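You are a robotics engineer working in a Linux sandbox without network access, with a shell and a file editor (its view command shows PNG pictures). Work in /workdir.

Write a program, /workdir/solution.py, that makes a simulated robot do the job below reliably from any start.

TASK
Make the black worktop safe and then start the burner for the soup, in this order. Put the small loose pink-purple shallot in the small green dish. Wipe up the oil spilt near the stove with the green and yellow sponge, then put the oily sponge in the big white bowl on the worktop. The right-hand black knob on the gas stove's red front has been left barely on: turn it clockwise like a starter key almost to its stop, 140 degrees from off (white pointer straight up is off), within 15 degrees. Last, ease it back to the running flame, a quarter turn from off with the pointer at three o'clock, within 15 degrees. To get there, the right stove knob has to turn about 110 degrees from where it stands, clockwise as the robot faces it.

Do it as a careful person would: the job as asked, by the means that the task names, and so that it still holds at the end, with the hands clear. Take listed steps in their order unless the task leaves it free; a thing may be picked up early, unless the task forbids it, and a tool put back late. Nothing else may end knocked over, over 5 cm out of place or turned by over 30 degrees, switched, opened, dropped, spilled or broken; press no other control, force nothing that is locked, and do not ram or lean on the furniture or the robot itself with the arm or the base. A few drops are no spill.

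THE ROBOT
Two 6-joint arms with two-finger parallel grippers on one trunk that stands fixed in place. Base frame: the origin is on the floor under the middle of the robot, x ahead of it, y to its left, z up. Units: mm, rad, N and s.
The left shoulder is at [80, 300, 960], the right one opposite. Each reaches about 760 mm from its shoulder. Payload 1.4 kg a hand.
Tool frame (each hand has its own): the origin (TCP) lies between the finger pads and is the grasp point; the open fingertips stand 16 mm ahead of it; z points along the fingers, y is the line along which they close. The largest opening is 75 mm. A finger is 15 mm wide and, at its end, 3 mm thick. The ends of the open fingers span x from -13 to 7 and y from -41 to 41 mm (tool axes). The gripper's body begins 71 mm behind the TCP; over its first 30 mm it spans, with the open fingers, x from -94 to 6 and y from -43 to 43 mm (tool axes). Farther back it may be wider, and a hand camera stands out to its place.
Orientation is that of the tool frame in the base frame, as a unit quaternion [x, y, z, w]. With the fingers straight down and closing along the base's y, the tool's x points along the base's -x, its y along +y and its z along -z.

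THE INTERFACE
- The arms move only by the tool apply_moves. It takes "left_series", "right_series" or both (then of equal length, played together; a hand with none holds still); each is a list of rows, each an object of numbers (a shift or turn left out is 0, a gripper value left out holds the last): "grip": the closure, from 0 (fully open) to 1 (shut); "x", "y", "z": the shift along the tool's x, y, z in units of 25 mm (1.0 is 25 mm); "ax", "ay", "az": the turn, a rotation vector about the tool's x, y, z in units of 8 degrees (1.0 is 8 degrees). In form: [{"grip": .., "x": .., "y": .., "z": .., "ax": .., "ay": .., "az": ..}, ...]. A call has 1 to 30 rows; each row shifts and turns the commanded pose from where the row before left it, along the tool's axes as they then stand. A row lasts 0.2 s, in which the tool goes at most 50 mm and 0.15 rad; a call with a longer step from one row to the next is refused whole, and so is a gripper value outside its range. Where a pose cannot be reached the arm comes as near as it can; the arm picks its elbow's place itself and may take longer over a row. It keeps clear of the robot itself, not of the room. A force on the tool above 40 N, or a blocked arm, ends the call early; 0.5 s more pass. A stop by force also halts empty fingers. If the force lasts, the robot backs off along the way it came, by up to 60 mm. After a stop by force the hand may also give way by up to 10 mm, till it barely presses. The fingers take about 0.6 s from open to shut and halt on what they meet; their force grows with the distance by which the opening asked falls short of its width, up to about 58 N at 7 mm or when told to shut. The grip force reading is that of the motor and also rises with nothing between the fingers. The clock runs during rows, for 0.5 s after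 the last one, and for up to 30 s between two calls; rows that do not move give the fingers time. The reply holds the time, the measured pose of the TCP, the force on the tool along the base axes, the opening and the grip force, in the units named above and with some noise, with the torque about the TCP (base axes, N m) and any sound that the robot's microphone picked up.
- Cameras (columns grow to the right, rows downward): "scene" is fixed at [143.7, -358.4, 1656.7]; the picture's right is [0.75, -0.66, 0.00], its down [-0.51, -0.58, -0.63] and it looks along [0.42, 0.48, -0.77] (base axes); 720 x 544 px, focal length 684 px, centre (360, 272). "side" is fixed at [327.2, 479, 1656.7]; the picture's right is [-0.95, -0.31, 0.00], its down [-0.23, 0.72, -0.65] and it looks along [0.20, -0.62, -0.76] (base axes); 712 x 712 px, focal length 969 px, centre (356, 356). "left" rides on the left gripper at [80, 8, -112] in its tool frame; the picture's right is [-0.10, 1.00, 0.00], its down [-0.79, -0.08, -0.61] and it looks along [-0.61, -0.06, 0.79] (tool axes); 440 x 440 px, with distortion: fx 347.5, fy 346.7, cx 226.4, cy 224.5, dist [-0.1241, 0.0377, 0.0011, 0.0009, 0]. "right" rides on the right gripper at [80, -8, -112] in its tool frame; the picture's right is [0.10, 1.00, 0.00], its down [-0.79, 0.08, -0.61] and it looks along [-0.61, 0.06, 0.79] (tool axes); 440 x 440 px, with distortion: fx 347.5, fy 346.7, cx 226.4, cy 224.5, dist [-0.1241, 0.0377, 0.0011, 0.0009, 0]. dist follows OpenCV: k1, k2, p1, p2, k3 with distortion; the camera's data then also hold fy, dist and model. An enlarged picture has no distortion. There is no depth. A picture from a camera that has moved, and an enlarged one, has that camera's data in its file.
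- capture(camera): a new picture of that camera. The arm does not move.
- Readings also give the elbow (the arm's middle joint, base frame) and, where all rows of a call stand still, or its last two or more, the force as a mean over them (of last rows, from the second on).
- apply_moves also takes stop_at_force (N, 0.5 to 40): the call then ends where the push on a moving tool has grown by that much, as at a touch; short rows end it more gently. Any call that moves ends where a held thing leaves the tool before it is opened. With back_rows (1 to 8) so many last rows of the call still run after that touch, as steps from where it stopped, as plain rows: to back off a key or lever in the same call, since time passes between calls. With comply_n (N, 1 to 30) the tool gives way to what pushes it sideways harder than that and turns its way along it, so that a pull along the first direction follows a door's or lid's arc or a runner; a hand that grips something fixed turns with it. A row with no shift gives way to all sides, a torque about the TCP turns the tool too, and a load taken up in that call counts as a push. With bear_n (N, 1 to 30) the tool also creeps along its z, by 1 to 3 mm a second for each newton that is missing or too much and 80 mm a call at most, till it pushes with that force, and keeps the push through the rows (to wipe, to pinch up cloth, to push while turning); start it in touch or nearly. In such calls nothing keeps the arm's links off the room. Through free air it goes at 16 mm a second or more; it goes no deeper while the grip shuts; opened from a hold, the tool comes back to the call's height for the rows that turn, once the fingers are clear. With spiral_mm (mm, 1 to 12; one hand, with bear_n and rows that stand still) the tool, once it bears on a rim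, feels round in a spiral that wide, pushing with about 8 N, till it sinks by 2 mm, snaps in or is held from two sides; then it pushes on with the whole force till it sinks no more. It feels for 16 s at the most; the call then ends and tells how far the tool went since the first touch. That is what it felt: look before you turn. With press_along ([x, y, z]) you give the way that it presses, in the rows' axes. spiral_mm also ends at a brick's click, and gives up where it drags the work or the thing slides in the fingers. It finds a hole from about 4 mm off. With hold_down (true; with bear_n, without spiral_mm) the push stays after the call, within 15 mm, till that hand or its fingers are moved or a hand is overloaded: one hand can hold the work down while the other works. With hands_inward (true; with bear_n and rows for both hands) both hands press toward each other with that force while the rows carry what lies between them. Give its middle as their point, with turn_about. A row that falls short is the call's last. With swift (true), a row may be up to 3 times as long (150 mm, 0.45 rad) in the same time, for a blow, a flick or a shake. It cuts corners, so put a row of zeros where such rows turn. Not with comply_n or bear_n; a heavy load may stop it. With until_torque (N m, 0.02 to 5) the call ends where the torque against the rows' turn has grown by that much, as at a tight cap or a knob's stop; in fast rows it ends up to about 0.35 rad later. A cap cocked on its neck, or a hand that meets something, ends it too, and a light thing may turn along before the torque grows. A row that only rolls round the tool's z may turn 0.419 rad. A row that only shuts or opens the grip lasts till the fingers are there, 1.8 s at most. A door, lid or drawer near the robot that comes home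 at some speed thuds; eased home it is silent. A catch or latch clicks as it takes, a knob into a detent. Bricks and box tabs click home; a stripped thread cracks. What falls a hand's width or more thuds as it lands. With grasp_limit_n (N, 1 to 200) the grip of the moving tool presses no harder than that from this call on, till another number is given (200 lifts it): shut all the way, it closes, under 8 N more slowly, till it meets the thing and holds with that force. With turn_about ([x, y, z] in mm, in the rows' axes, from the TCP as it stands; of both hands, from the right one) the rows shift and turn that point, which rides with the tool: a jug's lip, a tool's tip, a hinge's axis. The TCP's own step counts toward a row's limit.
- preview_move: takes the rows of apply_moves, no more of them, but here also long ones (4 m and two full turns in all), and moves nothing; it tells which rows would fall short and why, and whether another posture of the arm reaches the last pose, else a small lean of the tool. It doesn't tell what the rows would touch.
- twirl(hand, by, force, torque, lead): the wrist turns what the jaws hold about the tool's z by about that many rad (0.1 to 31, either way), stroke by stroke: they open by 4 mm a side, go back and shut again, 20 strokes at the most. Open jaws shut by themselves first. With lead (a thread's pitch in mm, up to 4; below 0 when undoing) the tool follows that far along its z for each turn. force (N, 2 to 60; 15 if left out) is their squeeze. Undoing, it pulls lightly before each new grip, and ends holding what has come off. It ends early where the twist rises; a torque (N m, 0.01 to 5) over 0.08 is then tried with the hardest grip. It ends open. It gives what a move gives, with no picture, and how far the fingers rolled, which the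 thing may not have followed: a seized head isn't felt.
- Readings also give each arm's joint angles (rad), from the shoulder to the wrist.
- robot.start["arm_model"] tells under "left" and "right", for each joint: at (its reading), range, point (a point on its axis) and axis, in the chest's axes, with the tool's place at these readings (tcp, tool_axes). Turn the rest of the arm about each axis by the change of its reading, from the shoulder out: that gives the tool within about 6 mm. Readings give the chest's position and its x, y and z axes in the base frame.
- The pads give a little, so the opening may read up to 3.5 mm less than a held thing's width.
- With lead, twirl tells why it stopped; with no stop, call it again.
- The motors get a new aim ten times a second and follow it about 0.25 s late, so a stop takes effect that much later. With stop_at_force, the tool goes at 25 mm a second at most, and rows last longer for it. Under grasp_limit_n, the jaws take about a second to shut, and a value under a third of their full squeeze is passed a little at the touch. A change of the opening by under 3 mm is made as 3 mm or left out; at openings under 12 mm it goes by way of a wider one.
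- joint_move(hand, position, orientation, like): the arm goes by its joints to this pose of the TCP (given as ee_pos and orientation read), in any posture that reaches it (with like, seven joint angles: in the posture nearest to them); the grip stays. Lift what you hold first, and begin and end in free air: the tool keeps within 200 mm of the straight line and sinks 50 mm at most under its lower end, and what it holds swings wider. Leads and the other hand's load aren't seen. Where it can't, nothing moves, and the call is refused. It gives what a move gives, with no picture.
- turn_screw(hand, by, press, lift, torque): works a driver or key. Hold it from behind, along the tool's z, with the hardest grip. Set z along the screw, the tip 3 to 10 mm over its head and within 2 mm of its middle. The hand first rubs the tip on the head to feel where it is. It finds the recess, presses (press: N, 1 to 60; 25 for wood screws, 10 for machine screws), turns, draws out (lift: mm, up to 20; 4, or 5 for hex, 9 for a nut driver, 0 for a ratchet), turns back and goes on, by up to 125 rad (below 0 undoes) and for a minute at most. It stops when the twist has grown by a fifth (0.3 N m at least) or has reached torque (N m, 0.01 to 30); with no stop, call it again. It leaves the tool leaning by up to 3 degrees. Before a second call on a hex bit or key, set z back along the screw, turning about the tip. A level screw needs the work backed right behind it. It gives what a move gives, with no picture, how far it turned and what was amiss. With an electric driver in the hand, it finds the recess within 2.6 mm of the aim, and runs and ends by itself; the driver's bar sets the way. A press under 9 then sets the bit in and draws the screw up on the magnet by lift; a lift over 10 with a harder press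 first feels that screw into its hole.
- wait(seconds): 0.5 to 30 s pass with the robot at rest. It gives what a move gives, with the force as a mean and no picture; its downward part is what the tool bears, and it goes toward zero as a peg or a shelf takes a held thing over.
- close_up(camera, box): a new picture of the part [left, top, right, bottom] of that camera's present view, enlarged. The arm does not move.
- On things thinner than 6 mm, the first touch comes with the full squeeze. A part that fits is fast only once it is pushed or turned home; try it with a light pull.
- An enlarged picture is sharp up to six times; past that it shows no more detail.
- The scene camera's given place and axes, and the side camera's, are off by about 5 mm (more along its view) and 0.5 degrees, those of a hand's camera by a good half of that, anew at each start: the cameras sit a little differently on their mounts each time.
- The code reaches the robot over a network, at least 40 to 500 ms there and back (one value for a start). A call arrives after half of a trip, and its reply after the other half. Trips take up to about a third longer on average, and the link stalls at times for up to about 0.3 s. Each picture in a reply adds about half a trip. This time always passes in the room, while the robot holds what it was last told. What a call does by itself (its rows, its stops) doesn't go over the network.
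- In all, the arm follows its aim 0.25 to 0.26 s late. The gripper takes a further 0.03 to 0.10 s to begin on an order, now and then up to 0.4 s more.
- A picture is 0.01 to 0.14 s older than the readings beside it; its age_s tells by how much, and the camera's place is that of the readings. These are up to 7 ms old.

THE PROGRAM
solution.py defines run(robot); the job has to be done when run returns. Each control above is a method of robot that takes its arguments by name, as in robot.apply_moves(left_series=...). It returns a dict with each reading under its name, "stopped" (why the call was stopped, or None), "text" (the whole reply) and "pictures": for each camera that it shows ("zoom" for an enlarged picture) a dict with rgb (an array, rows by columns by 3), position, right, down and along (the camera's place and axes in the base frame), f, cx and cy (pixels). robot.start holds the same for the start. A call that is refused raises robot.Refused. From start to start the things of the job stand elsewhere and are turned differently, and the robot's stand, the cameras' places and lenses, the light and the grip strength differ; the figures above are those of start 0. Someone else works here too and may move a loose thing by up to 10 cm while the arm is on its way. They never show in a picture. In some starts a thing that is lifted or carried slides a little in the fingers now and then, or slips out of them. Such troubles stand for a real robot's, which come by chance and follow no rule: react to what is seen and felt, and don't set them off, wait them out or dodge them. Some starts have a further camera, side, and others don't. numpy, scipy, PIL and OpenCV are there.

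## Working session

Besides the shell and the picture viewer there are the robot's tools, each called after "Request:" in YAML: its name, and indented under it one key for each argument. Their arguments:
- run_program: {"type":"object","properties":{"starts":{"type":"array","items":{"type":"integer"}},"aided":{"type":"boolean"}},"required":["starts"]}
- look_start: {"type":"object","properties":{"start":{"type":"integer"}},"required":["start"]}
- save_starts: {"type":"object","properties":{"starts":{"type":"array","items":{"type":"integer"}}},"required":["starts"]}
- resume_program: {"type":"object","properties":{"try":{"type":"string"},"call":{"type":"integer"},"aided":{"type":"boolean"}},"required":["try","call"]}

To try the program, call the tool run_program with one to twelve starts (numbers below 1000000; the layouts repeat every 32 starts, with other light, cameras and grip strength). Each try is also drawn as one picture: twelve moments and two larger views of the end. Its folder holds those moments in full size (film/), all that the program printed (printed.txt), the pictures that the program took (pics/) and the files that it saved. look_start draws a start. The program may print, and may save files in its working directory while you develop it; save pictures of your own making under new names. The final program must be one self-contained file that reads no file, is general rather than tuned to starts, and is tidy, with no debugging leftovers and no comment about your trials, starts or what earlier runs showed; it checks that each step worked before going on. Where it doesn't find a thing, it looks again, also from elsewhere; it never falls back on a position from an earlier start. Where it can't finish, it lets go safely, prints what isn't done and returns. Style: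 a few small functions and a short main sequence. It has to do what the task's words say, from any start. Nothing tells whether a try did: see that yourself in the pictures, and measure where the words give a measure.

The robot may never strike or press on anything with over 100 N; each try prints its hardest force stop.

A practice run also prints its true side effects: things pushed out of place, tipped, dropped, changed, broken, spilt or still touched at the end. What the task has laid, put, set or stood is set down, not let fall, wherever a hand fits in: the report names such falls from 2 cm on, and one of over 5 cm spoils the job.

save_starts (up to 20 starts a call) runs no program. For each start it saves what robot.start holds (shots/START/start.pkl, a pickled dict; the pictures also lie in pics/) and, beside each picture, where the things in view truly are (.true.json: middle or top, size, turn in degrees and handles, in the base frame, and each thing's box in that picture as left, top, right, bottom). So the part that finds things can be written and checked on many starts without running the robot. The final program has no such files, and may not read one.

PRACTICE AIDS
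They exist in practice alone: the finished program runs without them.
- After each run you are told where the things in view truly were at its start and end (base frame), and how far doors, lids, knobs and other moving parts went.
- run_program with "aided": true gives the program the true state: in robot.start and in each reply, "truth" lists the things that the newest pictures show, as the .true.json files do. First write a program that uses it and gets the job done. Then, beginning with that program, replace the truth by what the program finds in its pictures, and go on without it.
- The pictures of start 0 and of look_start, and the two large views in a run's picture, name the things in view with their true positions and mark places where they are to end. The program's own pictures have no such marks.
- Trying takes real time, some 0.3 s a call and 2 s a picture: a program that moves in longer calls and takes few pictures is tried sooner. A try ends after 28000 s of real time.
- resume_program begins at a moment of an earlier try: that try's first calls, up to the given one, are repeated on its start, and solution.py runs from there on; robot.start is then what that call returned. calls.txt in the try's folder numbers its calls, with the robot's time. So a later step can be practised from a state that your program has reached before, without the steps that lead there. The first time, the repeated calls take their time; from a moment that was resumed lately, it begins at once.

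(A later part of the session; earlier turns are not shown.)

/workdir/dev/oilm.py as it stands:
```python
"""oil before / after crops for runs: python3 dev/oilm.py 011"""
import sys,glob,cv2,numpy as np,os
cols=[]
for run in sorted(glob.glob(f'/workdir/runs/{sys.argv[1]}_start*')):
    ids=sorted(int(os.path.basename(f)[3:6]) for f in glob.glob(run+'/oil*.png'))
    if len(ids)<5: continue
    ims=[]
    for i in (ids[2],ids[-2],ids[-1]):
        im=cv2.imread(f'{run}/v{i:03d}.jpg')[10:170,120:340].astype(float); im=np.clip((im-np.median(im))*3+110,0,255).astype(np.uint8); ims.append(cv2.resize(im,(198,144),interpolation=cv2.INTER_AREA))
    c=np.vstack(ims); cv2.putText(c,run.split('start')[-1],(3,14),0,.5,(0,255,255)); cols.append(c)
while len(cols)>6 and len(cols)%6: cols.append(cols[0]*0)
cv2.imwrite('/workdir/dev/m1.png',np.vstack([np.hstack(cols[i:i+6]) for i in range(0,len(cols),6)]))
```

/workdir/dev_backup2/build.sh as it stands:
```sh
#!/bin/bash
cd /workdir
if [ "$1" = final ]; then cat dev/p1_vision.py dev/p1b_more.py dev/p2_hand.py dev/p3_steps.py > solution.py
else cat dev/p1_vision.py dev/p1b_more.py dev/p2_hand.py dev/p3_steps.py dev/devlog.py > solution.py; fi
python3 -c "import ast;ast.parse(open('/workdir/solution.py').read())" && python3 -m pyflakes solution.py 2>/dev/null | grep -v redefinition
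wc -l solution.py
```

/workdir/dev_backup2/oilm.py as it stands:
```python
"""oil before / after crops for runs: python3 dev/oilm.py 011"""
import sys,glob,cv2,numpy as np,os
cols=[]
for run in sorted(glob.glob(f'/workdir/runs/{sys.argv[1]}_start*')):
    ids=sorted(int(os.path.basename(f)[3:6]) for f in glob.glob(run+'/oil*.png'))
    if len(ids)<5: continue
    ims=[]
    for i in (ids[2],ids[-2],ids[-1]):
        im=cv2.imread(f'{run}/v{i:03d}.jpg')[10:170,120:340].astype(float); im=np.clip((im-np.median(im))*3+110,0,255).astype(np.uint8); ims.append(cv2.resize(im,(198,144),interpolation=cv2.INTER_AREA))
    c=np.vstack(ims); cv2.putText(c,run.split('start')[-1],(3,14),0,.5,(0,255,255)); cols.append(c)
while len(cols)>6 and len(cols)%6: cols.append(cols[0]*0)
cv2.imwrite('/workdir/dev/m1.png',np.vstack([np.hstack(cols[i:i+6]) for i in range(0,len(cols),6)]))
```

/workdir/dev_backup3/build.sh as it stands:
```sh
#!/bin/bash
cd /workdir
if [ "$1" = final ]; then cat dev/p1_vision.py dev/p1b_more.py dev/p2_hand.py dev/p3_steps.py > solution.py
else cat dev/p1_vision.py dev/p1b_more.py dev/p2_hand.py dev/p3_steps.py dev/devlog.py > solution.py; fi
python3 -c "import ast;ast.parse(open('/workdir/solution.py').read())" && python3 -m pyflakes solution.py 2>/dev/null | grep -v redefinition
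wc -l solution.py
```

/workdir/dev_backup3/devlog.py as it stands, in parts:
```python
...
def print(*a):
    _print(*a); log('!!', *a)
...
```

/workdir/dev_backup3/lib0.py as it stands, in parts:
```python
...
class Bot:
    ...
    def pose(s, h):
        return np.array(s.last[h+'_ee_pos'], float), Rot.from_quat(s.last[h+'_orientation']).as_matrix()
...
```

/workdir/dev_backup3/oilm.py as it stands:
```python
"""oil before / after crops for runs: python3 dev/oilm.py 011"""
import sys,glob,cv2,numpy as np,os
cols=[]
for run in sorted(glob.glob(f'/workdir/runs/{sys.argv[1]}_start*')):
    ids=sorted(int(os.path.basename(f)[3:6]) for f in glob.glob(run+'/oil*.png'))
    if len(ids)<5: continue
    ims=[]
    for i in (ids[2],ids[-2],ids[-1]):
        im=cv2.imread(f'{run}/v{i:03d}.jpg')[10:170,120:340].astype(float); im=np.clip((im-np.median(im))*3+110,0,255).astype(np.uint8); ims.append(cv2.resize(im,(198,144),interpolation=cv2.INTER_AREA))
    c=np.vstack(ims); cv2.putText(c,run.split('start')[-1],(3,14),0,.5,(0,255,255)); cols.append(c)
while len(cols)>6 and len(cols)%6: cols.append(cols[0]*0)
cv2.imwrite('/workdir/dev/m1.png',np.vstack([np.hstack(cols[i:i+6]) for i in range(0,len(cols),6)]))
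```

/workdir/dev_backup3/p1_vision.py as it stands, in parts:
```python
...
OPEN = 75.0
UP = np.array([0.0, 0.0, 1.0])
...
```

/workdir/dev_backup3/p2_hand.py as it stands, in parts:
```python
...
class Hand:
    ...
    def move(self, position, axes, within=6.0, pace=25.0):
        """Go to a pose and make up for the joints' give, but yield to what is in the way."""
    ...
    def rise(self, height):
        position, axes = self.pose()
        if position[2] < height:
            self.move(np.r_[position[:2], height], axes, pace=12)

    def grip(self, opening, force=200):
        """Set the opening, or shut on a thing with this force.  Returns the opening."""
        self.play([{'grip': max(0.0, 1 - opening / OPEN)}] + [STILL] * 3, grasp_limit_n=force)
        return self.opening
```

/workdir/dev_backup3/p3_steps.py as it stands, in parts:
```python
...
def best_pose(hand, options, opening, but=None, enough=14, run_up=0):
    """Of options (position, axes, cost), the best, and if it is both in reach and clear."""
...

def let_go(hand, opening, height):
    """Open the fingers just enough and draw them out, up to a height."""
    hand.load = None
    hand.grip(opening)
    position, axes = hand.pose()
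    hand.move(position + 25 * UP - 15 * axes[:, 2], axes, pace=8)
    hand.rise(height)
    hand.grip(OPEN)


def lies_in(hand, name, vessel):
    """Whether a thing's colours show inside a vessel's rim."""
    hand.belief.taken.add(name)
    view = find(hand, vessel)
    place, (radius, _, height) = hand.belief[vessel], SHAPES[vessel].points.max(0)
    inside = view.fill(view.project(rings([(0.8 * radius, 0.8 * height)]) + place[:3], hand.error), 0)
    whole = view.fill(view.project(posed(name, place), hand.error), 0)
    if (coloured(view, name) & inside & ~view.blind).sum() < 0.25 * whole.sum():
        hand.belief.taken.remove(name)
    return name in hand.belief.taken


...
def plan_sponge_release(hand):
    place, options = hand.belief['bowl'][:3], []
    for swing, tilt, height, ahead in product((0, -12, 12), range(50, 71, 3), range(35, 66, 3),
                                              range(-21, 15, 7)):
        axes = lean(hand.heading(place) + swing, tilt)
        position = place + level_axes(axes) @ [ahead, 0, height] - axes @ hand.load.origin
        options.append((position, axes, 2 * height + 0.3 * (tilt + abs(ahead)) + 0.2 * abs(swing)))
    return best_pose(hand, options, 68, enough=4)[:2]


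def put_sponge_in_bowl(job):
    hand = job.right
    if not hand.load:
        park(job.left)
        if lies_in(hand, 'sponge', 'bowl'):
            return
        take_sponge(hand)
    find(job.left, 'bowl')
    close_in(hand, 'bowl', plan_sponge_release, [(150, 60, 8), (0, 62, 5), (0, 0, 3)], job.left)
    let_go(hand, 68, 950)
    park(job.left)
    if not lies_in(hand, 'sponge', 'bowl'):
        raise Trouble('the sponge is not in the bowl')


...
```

```bash
cd /workdir; sed -n '/> put_sponge_in_bowl/,/> recover/p' runs/013_start59/log.txt | cut -c1-260 | head -60; rm -f dev/m1.png; python3 dev/oilm.py 013
```

```text
> put_sponge_in_bowl
> find bowl
> look_at [722.1 -49.1 867.4] 463.1875 0
  #88 t=147.0 l n=9  p=[490.8, 69.6, 1057.1] F=[1.1, -1.0, -1.6] T=[0.01, -0.06, 0.05] w=74.9 g=0.0 
    view 23 l [ 1.4  1.2  1.2 -2.4  0.5 -2. ] dis[ 682 -198]d[3 1] bow*[722 -48]d[2 1] gar[ 553 -374]d[0 6]
> close_in bowl
    best [707.2 -54.5 883.1] head 21 tilt 59 reach 15 gap 1 False
  #90 t=151.0 r n=9  p=[561.7, -110.4, 946.4] F=[-3.8, -1.6, -0.4] T=[-0.02, 0.05, 0.03] w=24.3 g=14.6 
      TRUTH sponge [ 578 -108  935]
    view 24 l [ 1.4  1.2  1.2 -1.8  0.  -2.6] dis[ 682 -198]d[2 1] bow*[721 -48]d[2 1] gar[ 553 -374]d[0 6]
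  #92 t=153.8 r n=10  p=[708.6, -51.9, 964.9] F=[-8.5, -3.6, 0.3] T=[-0.01, -0.08, 0.11] w=24.3 g=14.7 right hand out of reach, approached as far as the arm can: row 8 (row 8: the arm is stretched; short by 3.0 mm and 0.0 rad)
      TRUTH sponge [727 -50 953]
  #93 t=155.2 r n=4  p=[702.8, -52.5, 918.5] F=[-8.2, -3.1, -1.7] T=[-0.03, -0.04, -0.01] w=24.3 g=14.4 
      TRUTH sponge [720 -51 904]
  #94 t=156.6 r n=4  p=[705.1, -51.5, 942.8] F=[5.3, 0.6, -0.5] T=[-0.01, -0.01, 0.04] w=24.3 g=14.5 
      TRUTH sponge [723 -50 928]
    view 25 l [ 1.4  1.2  1.1 -1.8 -0.1 -2.8] dis[ 682 -198]d[2 1] bow*[721 -48]d[2 1] gar[ 553 -374]d[0 6]
  #96 t=159.7 r n=10  p=[708.0, -52.1, 901.7] F=[5.2, 2.4, 0.9] T=[-0.01, 0.1, -0.07] w=24.3 g=14.3 
      TRUTH sponge [725 -49 889]
  #97 t=161.4 r n=5  p=[705.2, -52.4, 888.2] F=[-3.2, -1.9, 0.6] T=[-0.01, 0.05, -0.02] w=24.3 g=14.0 
      TRUTH sponge [722 -50 876]
  #98 t=162.6 r n=3  p=[704.8, -51.6, 879.0] F=[-12.9, -5.1, -0.1] T=[0.0, -0.13, 0.05] w=24.3 g=15.0 
      TRUTH sponge [722 -50 866]
    view 26 l [ 1.4  1.2  1.2 -1.6 -0.1 -2.9] dis[ 682 -198]d[2 1] bow*[721 -48]d[2 1] gar[ 553 -374]d[0 6]
> let_go 68 950
  #100 t=165.9 r n=4 {'grasp_limit_n': 200} p=[707.4, -53.3, 881.7] F=[-0.7, -0.3, -0.9] T=[0.03, -0.1, -0.01] w=68.4 g=0.1 
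      TRUTH sponge [716 -53 860]
      TRUTH noodle bowl [711 -54 862]
  #101 t=167.9 r n=7  p=[696.4, -56.7, 897.9] F=[6.6, 2.5, -0.5] T=[0.02, -0.1, -0.04] w=68.4 g=0.0 
      TRUTH sponge [713 -52 864]
  #102 t=169.6 r n=5  p=[693.5, -57.4, 911.5] F=[7.2, 3.0, -1.0] T=[-0.01, 0.01, 0.0] w=68.4 g=0.0 
      TRUTH sponge [706 -52 872]
  #103 t=171.4 r n=6  p=[693.7, -57.1, 950.7] F=[-1.8, -1.2, -2.1] T=[0.0, -0.07, 0.02] w=68.4 g=0.1 
      TRUTH sponge [703 -52 910]
  #104 t=172.8 r n=4 {'grasp_limit_n': 200} p=[693.2, -57.2, 951.0] F=[-4.3, -1.5, -2.9] T=[0.0, -0.08, 0.01] w=74.9 g=0.1 
      TRUTH sponge [701 -49 910]
  #105 t=176.0 l n=13  p=[406.8, 249.3, 986.7] F=[4.2, -1.3, 2.4] T=[0.0, -0.04, -0.01] w=74.9 g=0.0 
> lies_in sponge bowl
> find bowl
> look_at [721.7 -48.6 867.4] 463.1875 0
  #106 t=179.9 r n=16  p=[475.7, -141.0, 1073.4] F=[3.3, -0.1, 0.7] T=[0.01, -0.07, 0.02] w=74.9 g=0.1 heard: thud
      TRUTH sponge [450  73  16]
    view 27 r [ 0.7  0.   1.2  5.9  0.4 -0.4] dis[ 681 -199]d[1 1] bow*[720 -49]d[9 5] gar[ 552 -374]d[0 5]
< lies_in False
!! Trying again, as the sponge is not in the bowl.
> recover
> put_sponge_in_bowl
> lies_in sponge bowl
> find bowl
> look_at [720.2 -49.1 867.4] 463.1875 0
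    view 28 r [ 0.6  0.1  1.2  7.2  0.9 -0.6] dis[ 680 -199]d[1 1] bow*[719 -49]d[9 5] gar[ 552 -374]d[-1  5]
< lies_in False
> take_sponge
> find sponge
> look_at [ 600. -240.  841.] 344.5 0
  #109 t=183.3 r n=9  p=[455.3, -253.2, 1006.1] F=[4.0, 1.3, 1.5] T=[-0.03, 0.07, -0.05] w=74.9 g=0.1 
    view 29 r [ 2.2  0.3  0.9  4.  -0.  -1.3] dis*[ 681 -198]d[2 1] bow*[719 -49]d[9 5] gar*[ 553 -373]d[0 7]
> look_at [ 600. -240.  841.] 344.5 0
    view 30 r [ 2.3  0.3  0.8  3.9 -0.1 -1.4] dis*[ 682 -198]d[2 1] bow*[719 -49]d[8 4] gar*[ 552 -372]d[0 7]
> look_at [ 570. -330.  841.] 344.5 0
```

View /workdir/dev/m1.png

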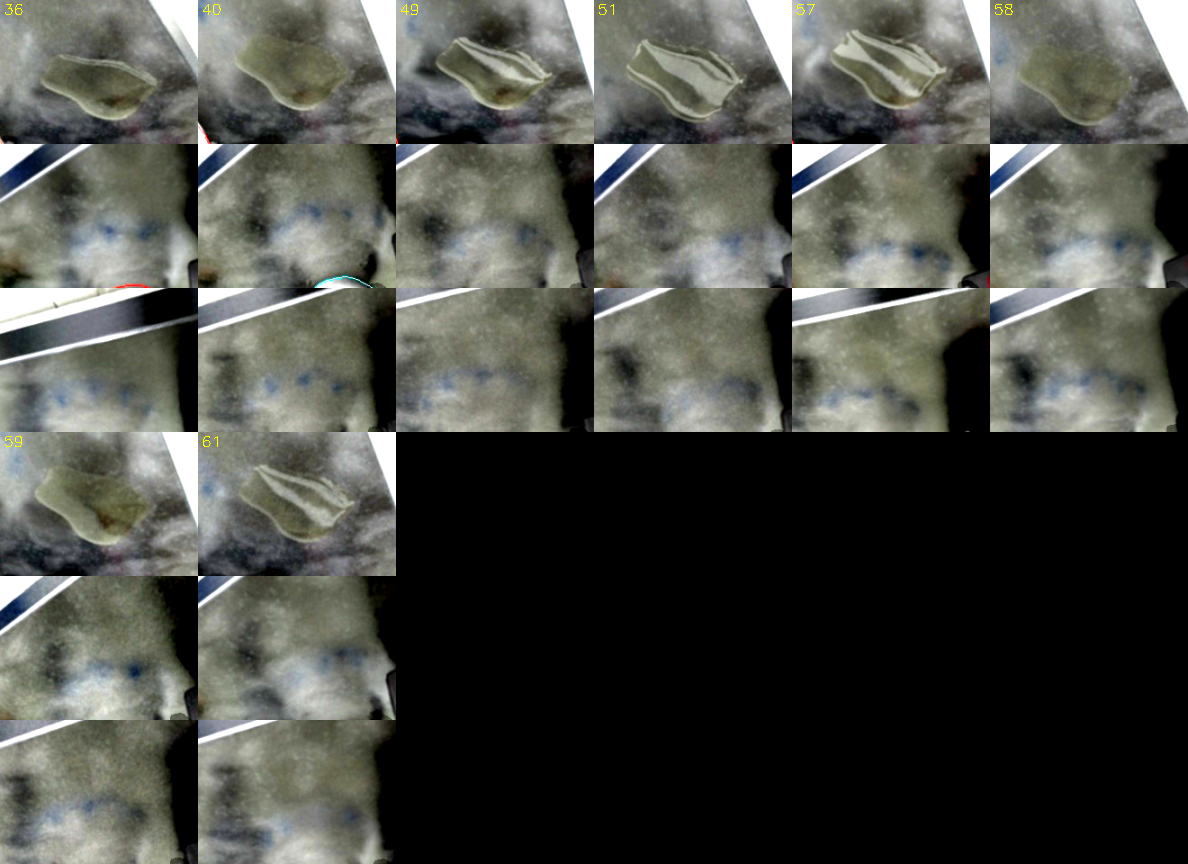

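```bash
cd /workdir; ls runs/013_start59/film runs/013_start59/pics | head -70 | tr '\n' ' '; sed -n '/> take sponge/,/> put_sponge_in_bowl/p' runs/013_start59/log.txt | grep -v TRUTH | cut -c1-150 | head -24; for r in runs/01[123]_*; do echo "$r $(sed -n '/> let_go 68/,/> lies_in/p' $r/log.txt | grep 'TRUTH sponge' | sed 's/.*sponge//' | tr -d '\n') | $(sed -n '/> close_in bowl/,/> let_go/p' $r/log.txt | grep -o 'w=[0-9.]*' | tail -1)"; done
```

```text
runs/013_start59/film: 00_0s.png 01_23s.png 02_41s.png 03_67s.png 04_92s.png 05_111s.png 06_141s.png 07_170s.png 08_215s.png 09_268s.png 10_317s.png 11_385s.png  runs/013_start59/pics: 000_left.json 000_left.png 000_right.json 000_right.png 000_scene.json 000_scene.png 000_side.json 000_side.png 003_right.json 003_right.png 005_right.json 005_right.png 008_right.json 008_right.png 009_right.json 009_right.png 011_right.json 011_right.png 014_right.json 014_right.png 017_right.json 017_right.png 022_right.json 022_right.png 026_right.json 026_right.png 034_right.json 034_right.png 037_right.json 037_right.png 041_right.json 041_right.png 050_right.json 050_right.png 054_right.json 054_right.png 056_right.json 056_right.png 059_right.json 059_right.png 061_right.json 061_right.png 066_right.json 066_right.png 070_right.json 070_right.png 072_right.json 072_right.png 076_right.json 076_right.png 107_left.json 107_left.png 109_left.json 109_left.png 111_left.json > take sponge 18
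  #62 t=99.2 r n=4 {'grasp_limit_n': 18} p=[536.7, -213.2, 845.4] F=[-3.0, -0.8, 2.1] T=[-0.04, 0.06, -0.02] w=27.4 g=13.6 
  #63 t=100.8 r n=5  p=[531.1, -213.6, 862.2] F=[-0.7, -0.6, -1.7] T=[-0.01, -0.03, 0.01] w=24.7 g=14.3 
  #64 t=102.2 r n=4  p=[536.9, -213.1, 876.0] F=[-0.4, -1.1, -0.6] T=[-0.01, 0.11, 0.04] w=24.3 g=14.5 
> wipe
    best [545.9  52.2 844.4] head 20 tilt 44 reach 50 gap 77 True
  #65 t=105.1 r n=11  p=[543.3, -54.8, 895.6] F=[-4.9, -3.8, -0.1] T=[0.02, -0.02, 0.04] w=24.3 g=14.5 
  #66 t=106.3 r n=3  p=[544.9, -53.3, 883.7] F=[-2.8, -1.9, 0.6] T=[0.03, -0.01, 0.05] w=24.3 g=14.6 
  #67 t=108.2 r n=6  p=[543.8, -52.3, 859.4] F=[1.7, -0.2, 1.5] T=[-0.03, 0.06, 0.05] w=24.3 g=14.3 
  #68 t=111.0 r n=11 {'bear_n': 6} p=[550.4, -48.4, 849.2] F=[-0.3, -0.3, 5.4] T=[-0.03, 0.08, 0.09] w=24.7 g=15.4 
  #69 t=113.2 r n=8  p=[519.1, 31.5, 849.9] F=[-6.4, -8.3, 4.7] T=[0.02, -0.09, 0.07] w=24.7 g=15.3 
  #70 t=114.1 r n=1  p=[510.7, 42.9, 850.7] F=[1.1, -1.6, 2.8] T=[0.01, -0.01, 0.07] w=24.7 g=15.1 
  #71 t=116.3 r n=8  p=[536.4, -28.9, 848.5] F=[3.4, 4.7, 3.0] T=[0.03, 0.09, -0.06] w=24.7 g=15.3 
  #72 t=117.3 r n=2  p=[543.4, -54.6, 848.7] F=[3.9, 4.6, 2.4] T=[0.03, 0.04, -0.08] w=24.7 g=15.3 
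  #73 t=119.6 r n=8  p=[536.0, 17.9, 848.9] F=[-5.3, -6.8, 3.2] T=[0.01, -0.07, 0.07] w=24.7 g=15.8 
  #74 t=120.8 r n=3  p=[521.5, 46.0, 850.0] F=[-4.4, -6.1, 3.2] T=[-0.01, -0.05, 0.08] w=24.7 g=15.0 
  #75 t=123.0 r n=8  p=[553.8, -16.5, 847.8] F=[0.6, 3.3, 2.9] T=[0.03, -0.03, -0.06] w=24.7 g=15.2 
  #76 t=124.2 r n=3  p=[558.2, -51.2, 848.1] F=[4.4, 4.7, 1.6] T=[0.02, 0.03, -0.02] w=24.7 g=14.8 
  #77 t=126.5 r n=8  p=[551.4, 21.5, 848.4] F=[-5.1, -7.5, 4.6] T=[0.0, -0.04, 0.06] w=24.7 g=15.3 
  #78 t=127.7 r n=3  p=[540.5, 52.9, 848.9] F=[-3.9, -7.3, 4.3] T=[0.02, -0.09, 0.07] w=24.7 g=15.2 
  #79 t=129.9 r n=8  p=[565.6, -7.6, 847.5] F=[3.8, 5.7, 4.0] T=[0.02, 0.08, -0.09] w=24.7 g=15.5 
  #80 t=131.2 r n=3  p=[574.3, -44.9, 847.9] F=[5.8, 6.6, 2.1] T=[0.08, 0.05, -0.09] w=24.7 g=15.3 
  #81 t=133.2 r n=7  p=[557.6, -49.6, 855.6] F=[0.8, -0.7, -1.8] T=[0.02, -0.03, 0.04] w=24.3 g=15.0 
  #82 t=134.6 r n=4  p=[554.4, -51.7, 874.1] F=[1.5, 0.1, -2.9] T=[0.02, -0.02, 0.05] w=24.3 g=14.1 
runs/011_start0  [722 -49 860] | w=26.6
runs/011_start2  [ 764 -103  861] [ 767 -104  860] | w=23.2
runs/011_start3  [770 -50 860] | w=25.0
runs/011_start30  [ 721 -102  859] | w=27.4
runs/012_start33  [736 -24 862] | w=26.9
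runs/012_start40  | 
runs/012_start41  [714 -82 861] | w=24.8
runs/012_start44  [748 -27 861] | w=26.2
runs/012_start45  [ 724 -101  860] | w=24.6
runs/012_start46  [ 721 -101  859] | w=29.5
runs/012_start51  | 
runs/012_start55  [717 -52 859] | w=26.2
runs/013_start36  [ 765 -101  860] | w=24.9
runs/013_start40  [716 -37 866] [711 -37 868] [708 -31 861] | w=24.3
runs/013_start49  [717  -2 861] | w=24.5
runs/013_start51  [747 -78 869] [755 -75 864] [757 -74 862] | w=26.4
runs/013_start57  [718 -52 861] [715 -50 859] | w=25.5
runs/013_start58  [ 724 -101  859] | w=25.4
runs/013_start59  [716 -53 860] [713 -52 864] [706 -52 872] [703 -52 910] [701 -49 910] | w=24.3
runs/013_start61  [745 -25 860] | w=25.1
```

```bash
cd /workdir; python3 - <<'EOF'
import cv2,numpy as np
a=cv2.imread('runs/013_start59/film/07_170s.png'); print(a.shape)
import glob
ims=[cv2.imread(f'runs/013_start59/v0{n}.jpg') for n in (25,26)]
ims=[cv2.resize(i[60:240,140:320],(440,440),interpolation=cv2.INTER_CUBIC) for i in ims]
h=440; a=cv2.resize(a,(int(a.shape[1]*h/a.shape[0]),h))
cv2.imwrite('dev/m1.png',np.hstack(ims+[a]))
EOF
```

```text
(400, 640, 3)
```

View /workdir/dev/m1.png

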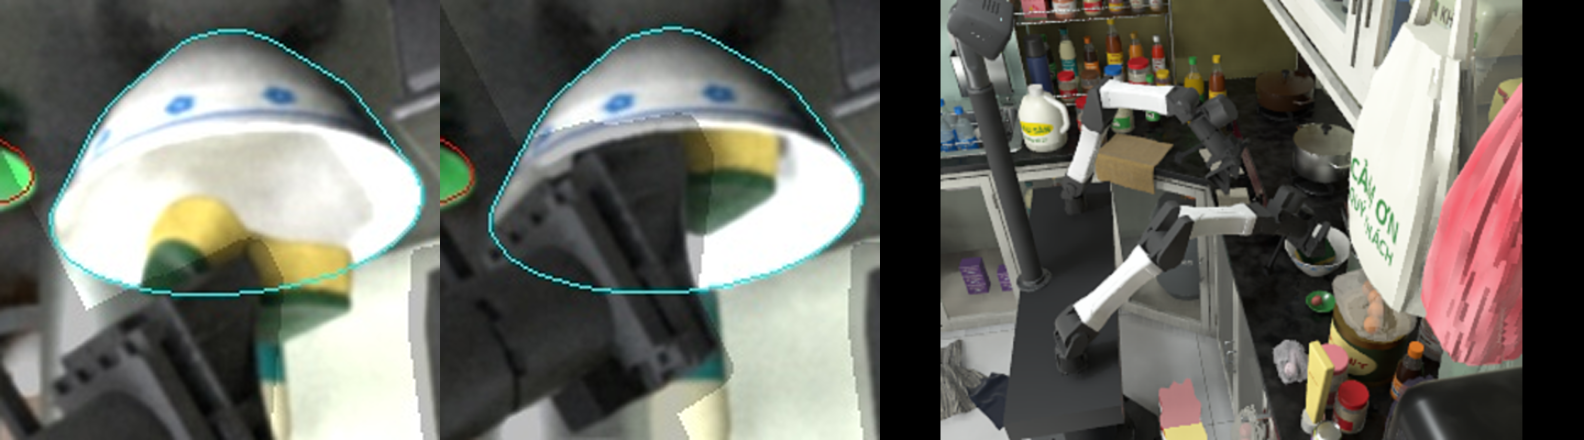

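```bash
cd /workdir; python3 - <<'EOF'
p='dev/p3_steps.py'; s=open(p).read()
old=s[s.index('def let_go(hand'):s.index('def lies_in(')]
new='''def let_go(hand, opening, height):
    """Open the fingers and draw them out, up to a height; set down anew what clings to them."""
    hand.load, (position, axes) = None, hand.pose()
    for _ in range(4):
        hand.grip(opening)
        hand.move(position + 25 * UP - 15 * axes[:, 2], axes, pace=8)
        hand.rise(position[2] + 47)
        if hand.grip(0, 10) < 8:
            break
        hand.move(position + 15 * UP, axes, pace=8)
    hand.grip(OPEN)
    hand.rise(height)


'''
s=s.replace(old,new)
s=s.replace("let_go(hand, 68, 950)","let_go(hand, OPEN, 950)").replace("best_pose(hand, options, 68, enough=4)","best_pose(hand, options, 70, enough=4)")
open(p,'w').write(s)
EOF
dev/build.sh;  python3 dev/mock.py 0,2,3; for r in runs/013_*; do echo "$r: $(grep -c '  #' $r/log.txt) | $(grep -E 'stopped|blocked|heard|!!' $r/log.txt | grep -o 'heard.*\|!!.*\|blocked' | sort | uniq -c | tr '\n' ';' | cut -c1-200) | $(grep '< oil_left' $r/log.txt | tr '\n' ' ')"; done; sed -n '/> wipe$/,/> put_sponge_in_bowl/p' runs/013_start51/log.txt | grep -v 'TRUTH\|  #' | cut -c1-150
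```

```text
1245 solution.py
  mock: shallot in dish off [2. 0.]
  mock: drop shallot fall 12
  mock: sponge in bowl off [0. 0.]
  mock: drop sponge fall 15
0 calls 72 pics 33 t 120 cpu 7 oil 0 knob 138 92
  mock: shallot in dish off [1. 0.]
  mock: drop shallot fall 13
  mock: sponge in bowl off [-5.  3.]
  mock: drop sponge fall 37
2 calls 69 pics 33 t 121 cpu 6 oil 0 knob 138 90
  mock: shallot in dish off [ 1. -0.]
  mock: drop shallot fall 14
  mock: sponge in bowl off [-7. -2.]
  mock: drop sponge fall 38
3 calls 68 pics 33 t 114 cpu 6 oil 0 knob 138 89
runs/013_start36: 92 |  | < oil_left 0  
runs/013_start40: 95 |  | < oil_left 0  
runs/013_start49: 101 |  | < oil_left 0  
runs/013_start51: 135 |       1 !! Trying again, as some oil is left.; | < oil_left 9 [593.1  22.9 820. ] < oil_left 0  
runs/013_start57: 92 |  | < oil_left 0  
runs/013_start58: 104 |  | < oil_left 0  
runs/013_start59: 144 |       1 !! Stopped, as the sponge is nowhere to be seen.  Not done: put sponge in bowl, start burner.;      1 !! Trying again, as the sponge is not in the bowl.;      4 !! Trying again, as the sponge  | < oil_left 0  
runs/013_start61: 101 |  | < oil_left 0  
> wipe
    best [550.4  12.4 844.7] head 20 tilt 44 reach 77 gap 99 True
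> oil_left
> look_at [565.1 -35.5 820. ] 300 0
    view 19 l [ 1.9  0.9  1.7 -1.7  1.5 -0.7] bow*[758 -65]d[0 9]
    oil cells 387
> look_at [565.1 -35.5 820. ] 300 20
    view 20 l [ 1.9  0.9  2.2 -4.7  1.9 -0. ] bow*[760 -66]d[1 9]
    oil cells 203
< oil_left 9 [593.1  22.9 820. ]
!! Trying again, as some oil is left.
> recover
> leave_knob
> wipe_up_oil
> wipe
    best [578.4  70.8 844.7] head 20 tilt 44 reach 34 gap 100 True
> oil_left
> look_at [565.1 -35.5 820. ] 300 0
    view 21 l [ 1.8  0.9  2.1 -4.3  1.8 -0. ] bow[760 -66]d[1 9]
    oil cells 348
> look_at [565.1 -35.5 820. ] 300 20
    view 22 l [ 2.   0.9  2.  -4.8  1.6  0.8] bow*[760 -66]d[2 9]
    oil cells 191
< oil_left 0 
> put_sponge_in_bowl
```

```bash
cd /workdir; for r in runs/01[123]_*; do echo "$r $(sed -n '/> close_in bowl/,/> let_go/p' $r/log.txt | grep 'best' | tail -1) -> $(sed -n '/> close_in bowl/,/> let_go/p' $r/log.txt | grep 'TRUTH sponge' | tail -1| sed 's/.*sponge//') $(sed -n '/> close_in bowl/,/> let_go/p' $r/log.txt | grep -o 'p=[^F]*F=[^T]*' | tail -1) | shallot $(sed -n '/> close_in dish/,/> let_go/p' $r/log.txt | grep 'TRUTH shallot' | tail -1| sed 's/.*shallot//')"; done | cut -c6-
```

```text
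011_start0     best [707.6 -52.8 879.2] head 21 tilt 56 reach 15 gap 1 False ->  [722 -50 865] p=[703.6, -51.0, 883.6] F=[-2.6, -0.3, -1.6]  | shallot  [ 644 -210  851]
011_start2     best [ 734.7 -113.4  891.7] head 15 tilt 59 reach 16 gap 1 False ->  [ 752 -111  882] p=[734.3, -115.4, 898.6] F=[2.7, 1.4, -0.4]  | shallot  [ 724 -254  847]
011_start3     best [741.5 -62.1 900.2] head 19 tilt 68 reach 14 gap 3 False ->  [761 -53 891] p=[741.0, -59.5, 904.8] F=[-2.7, -1.0, -0.5]  | shallot  [ 730 -201  853]
011_start30     best [ 707.5 -102.9  875.9] head 17 tilt 53 reach 24 gap 1 False ->  [ 723 -101  865] p=[703.7, -101.7, 888.1] F=[6.2, 1.9, -0.4]  | shallot  [ 679 -250  856]
012_start33     best [712.6 -29.5 892.5] head 23 tilt 62 reach 16 gap 3 False ->  [733 -27 885] p=[712.1, -28.5, 898.4] F=[-4.1, -0.8, -1.0]  | shallot  [ 681 -201  853]
012_start40  ->   | shallot  [ 679 -200  850]
012_start41     best [707.9 -95.6 888.4] head 18 tilt 59 reach 25 gap 1 False ->  [713 -85 876] p=[695.2, -86.5, 886.8] F=[0.5, 0.1, 1.6]  | shallot  [ 680 -250  852]
012_start44     best [720.3 -33.2 896.8] head 22 tilt 65 reach 11 gap 0 False ->  [739 -25 891] p=[721.1, -31.4, 894.4] F=[10.0, 3.4, 0.8]  | shallot  [ 681 -203  847]
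012_start45     best [ 717.5 -102.6  878.5] head 17 tilt 59 reach 22 gap 1 False ->  [732 -99 867] p=[715.6, -101.2, 883.4] F=[1.9, 0.3, 1.0]  | shallot  [ 652 -270  852]
012_start46     best [ 715.3 -103.9  875.8] head 17 tilt 56 reach 21 gap 1 False ->  [732 -95 866] p=[710.9, -99.1, 878.3] F=[-7.7, -2.2, 0.1]  | shallot  [ 672 -253  851]
012_start51  ->   | shallot  [ 676 -251  848]
012_start55     best [699.5 -60.7 887.8] head 21 tilt 59 reach 19 gap 0 False ->  [715 -55 877] p=[698.4, -59.8, 881.9] F=[-0.7, -0.6, 2.3]  | shallot  [ 677 -201  846]
013_start36     best [ 739.9 -110.3  899.3] head 16 tilt 65 reach 20 gap 3 False ->  [ 756 -103  887] p=[738.2, -106.8, 897.8] F=[-0.6, 0.7, 1.3]  | shallot  [ 700 -248  854]
013_start40     best [705.7 -41.8 876.9] head 22 tilt 56 reach 14 gap 1 False ->  [720 -40 864] p=[706.6, -47.4, 877.8] F=[-0.9, -0.4, 0.6]  | shallot  [ 678 -197  850]
013_start49     best [699.3 -10.7 895.9] head 24 tilt 65 reach 18 gap 2 False ->  [713  -2 886] p=[699.1, -8.1, 888.7] F=[0.3, -0.1, 0.8]  | shallot  [ 677 -152  850]
013_start51     best [732.2 -76.1 889.3] head 18 tilt 59 reach 16 gap 1 False ->  [749 -77 868] p=[727.0, -72.9, 895.5] F=[-8.5, -2.2, 1.2]  | shallot  [ 677 -251  848]
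013_start57     best [707.3 -54.9 879.8] head 21 tilt 56 reach 18 gap 1 False ->  [725 -52 866] p=[707.4, -57.5, 885.3] F=[2.4, 0.2, -0.2]  | shallot  [ 680 -201  853]
013_start58     best [ 716.6 -101.8  877.3] head 17 tilt 53 reach 17 gap 5 True ->  [734 -98 865] p=[716.7, -98.9, 889.5] F=[8.3, 4.0, 0.0]  | shallot  [ 680 -252  851]
013_start59     best [707.2 -54.5 883.1] head 21 tilt 59 reach 15 gap 1 False ->  [722 -50 866] p=[704.8, -51.6, 879.0] F=[-12.9, -5.1, -0.1]  | shallot  [ 675 -202  848]
013_start61     best [716.7 -39.9 897.8] head 22 tilt 65 reach 17 gap 1 False ->  [733 -29 891] p=[716.7, -37.9, 894.7] F=[-1.5, -0.4, 2.1]  | shallot  [ 677 -203  849]
```

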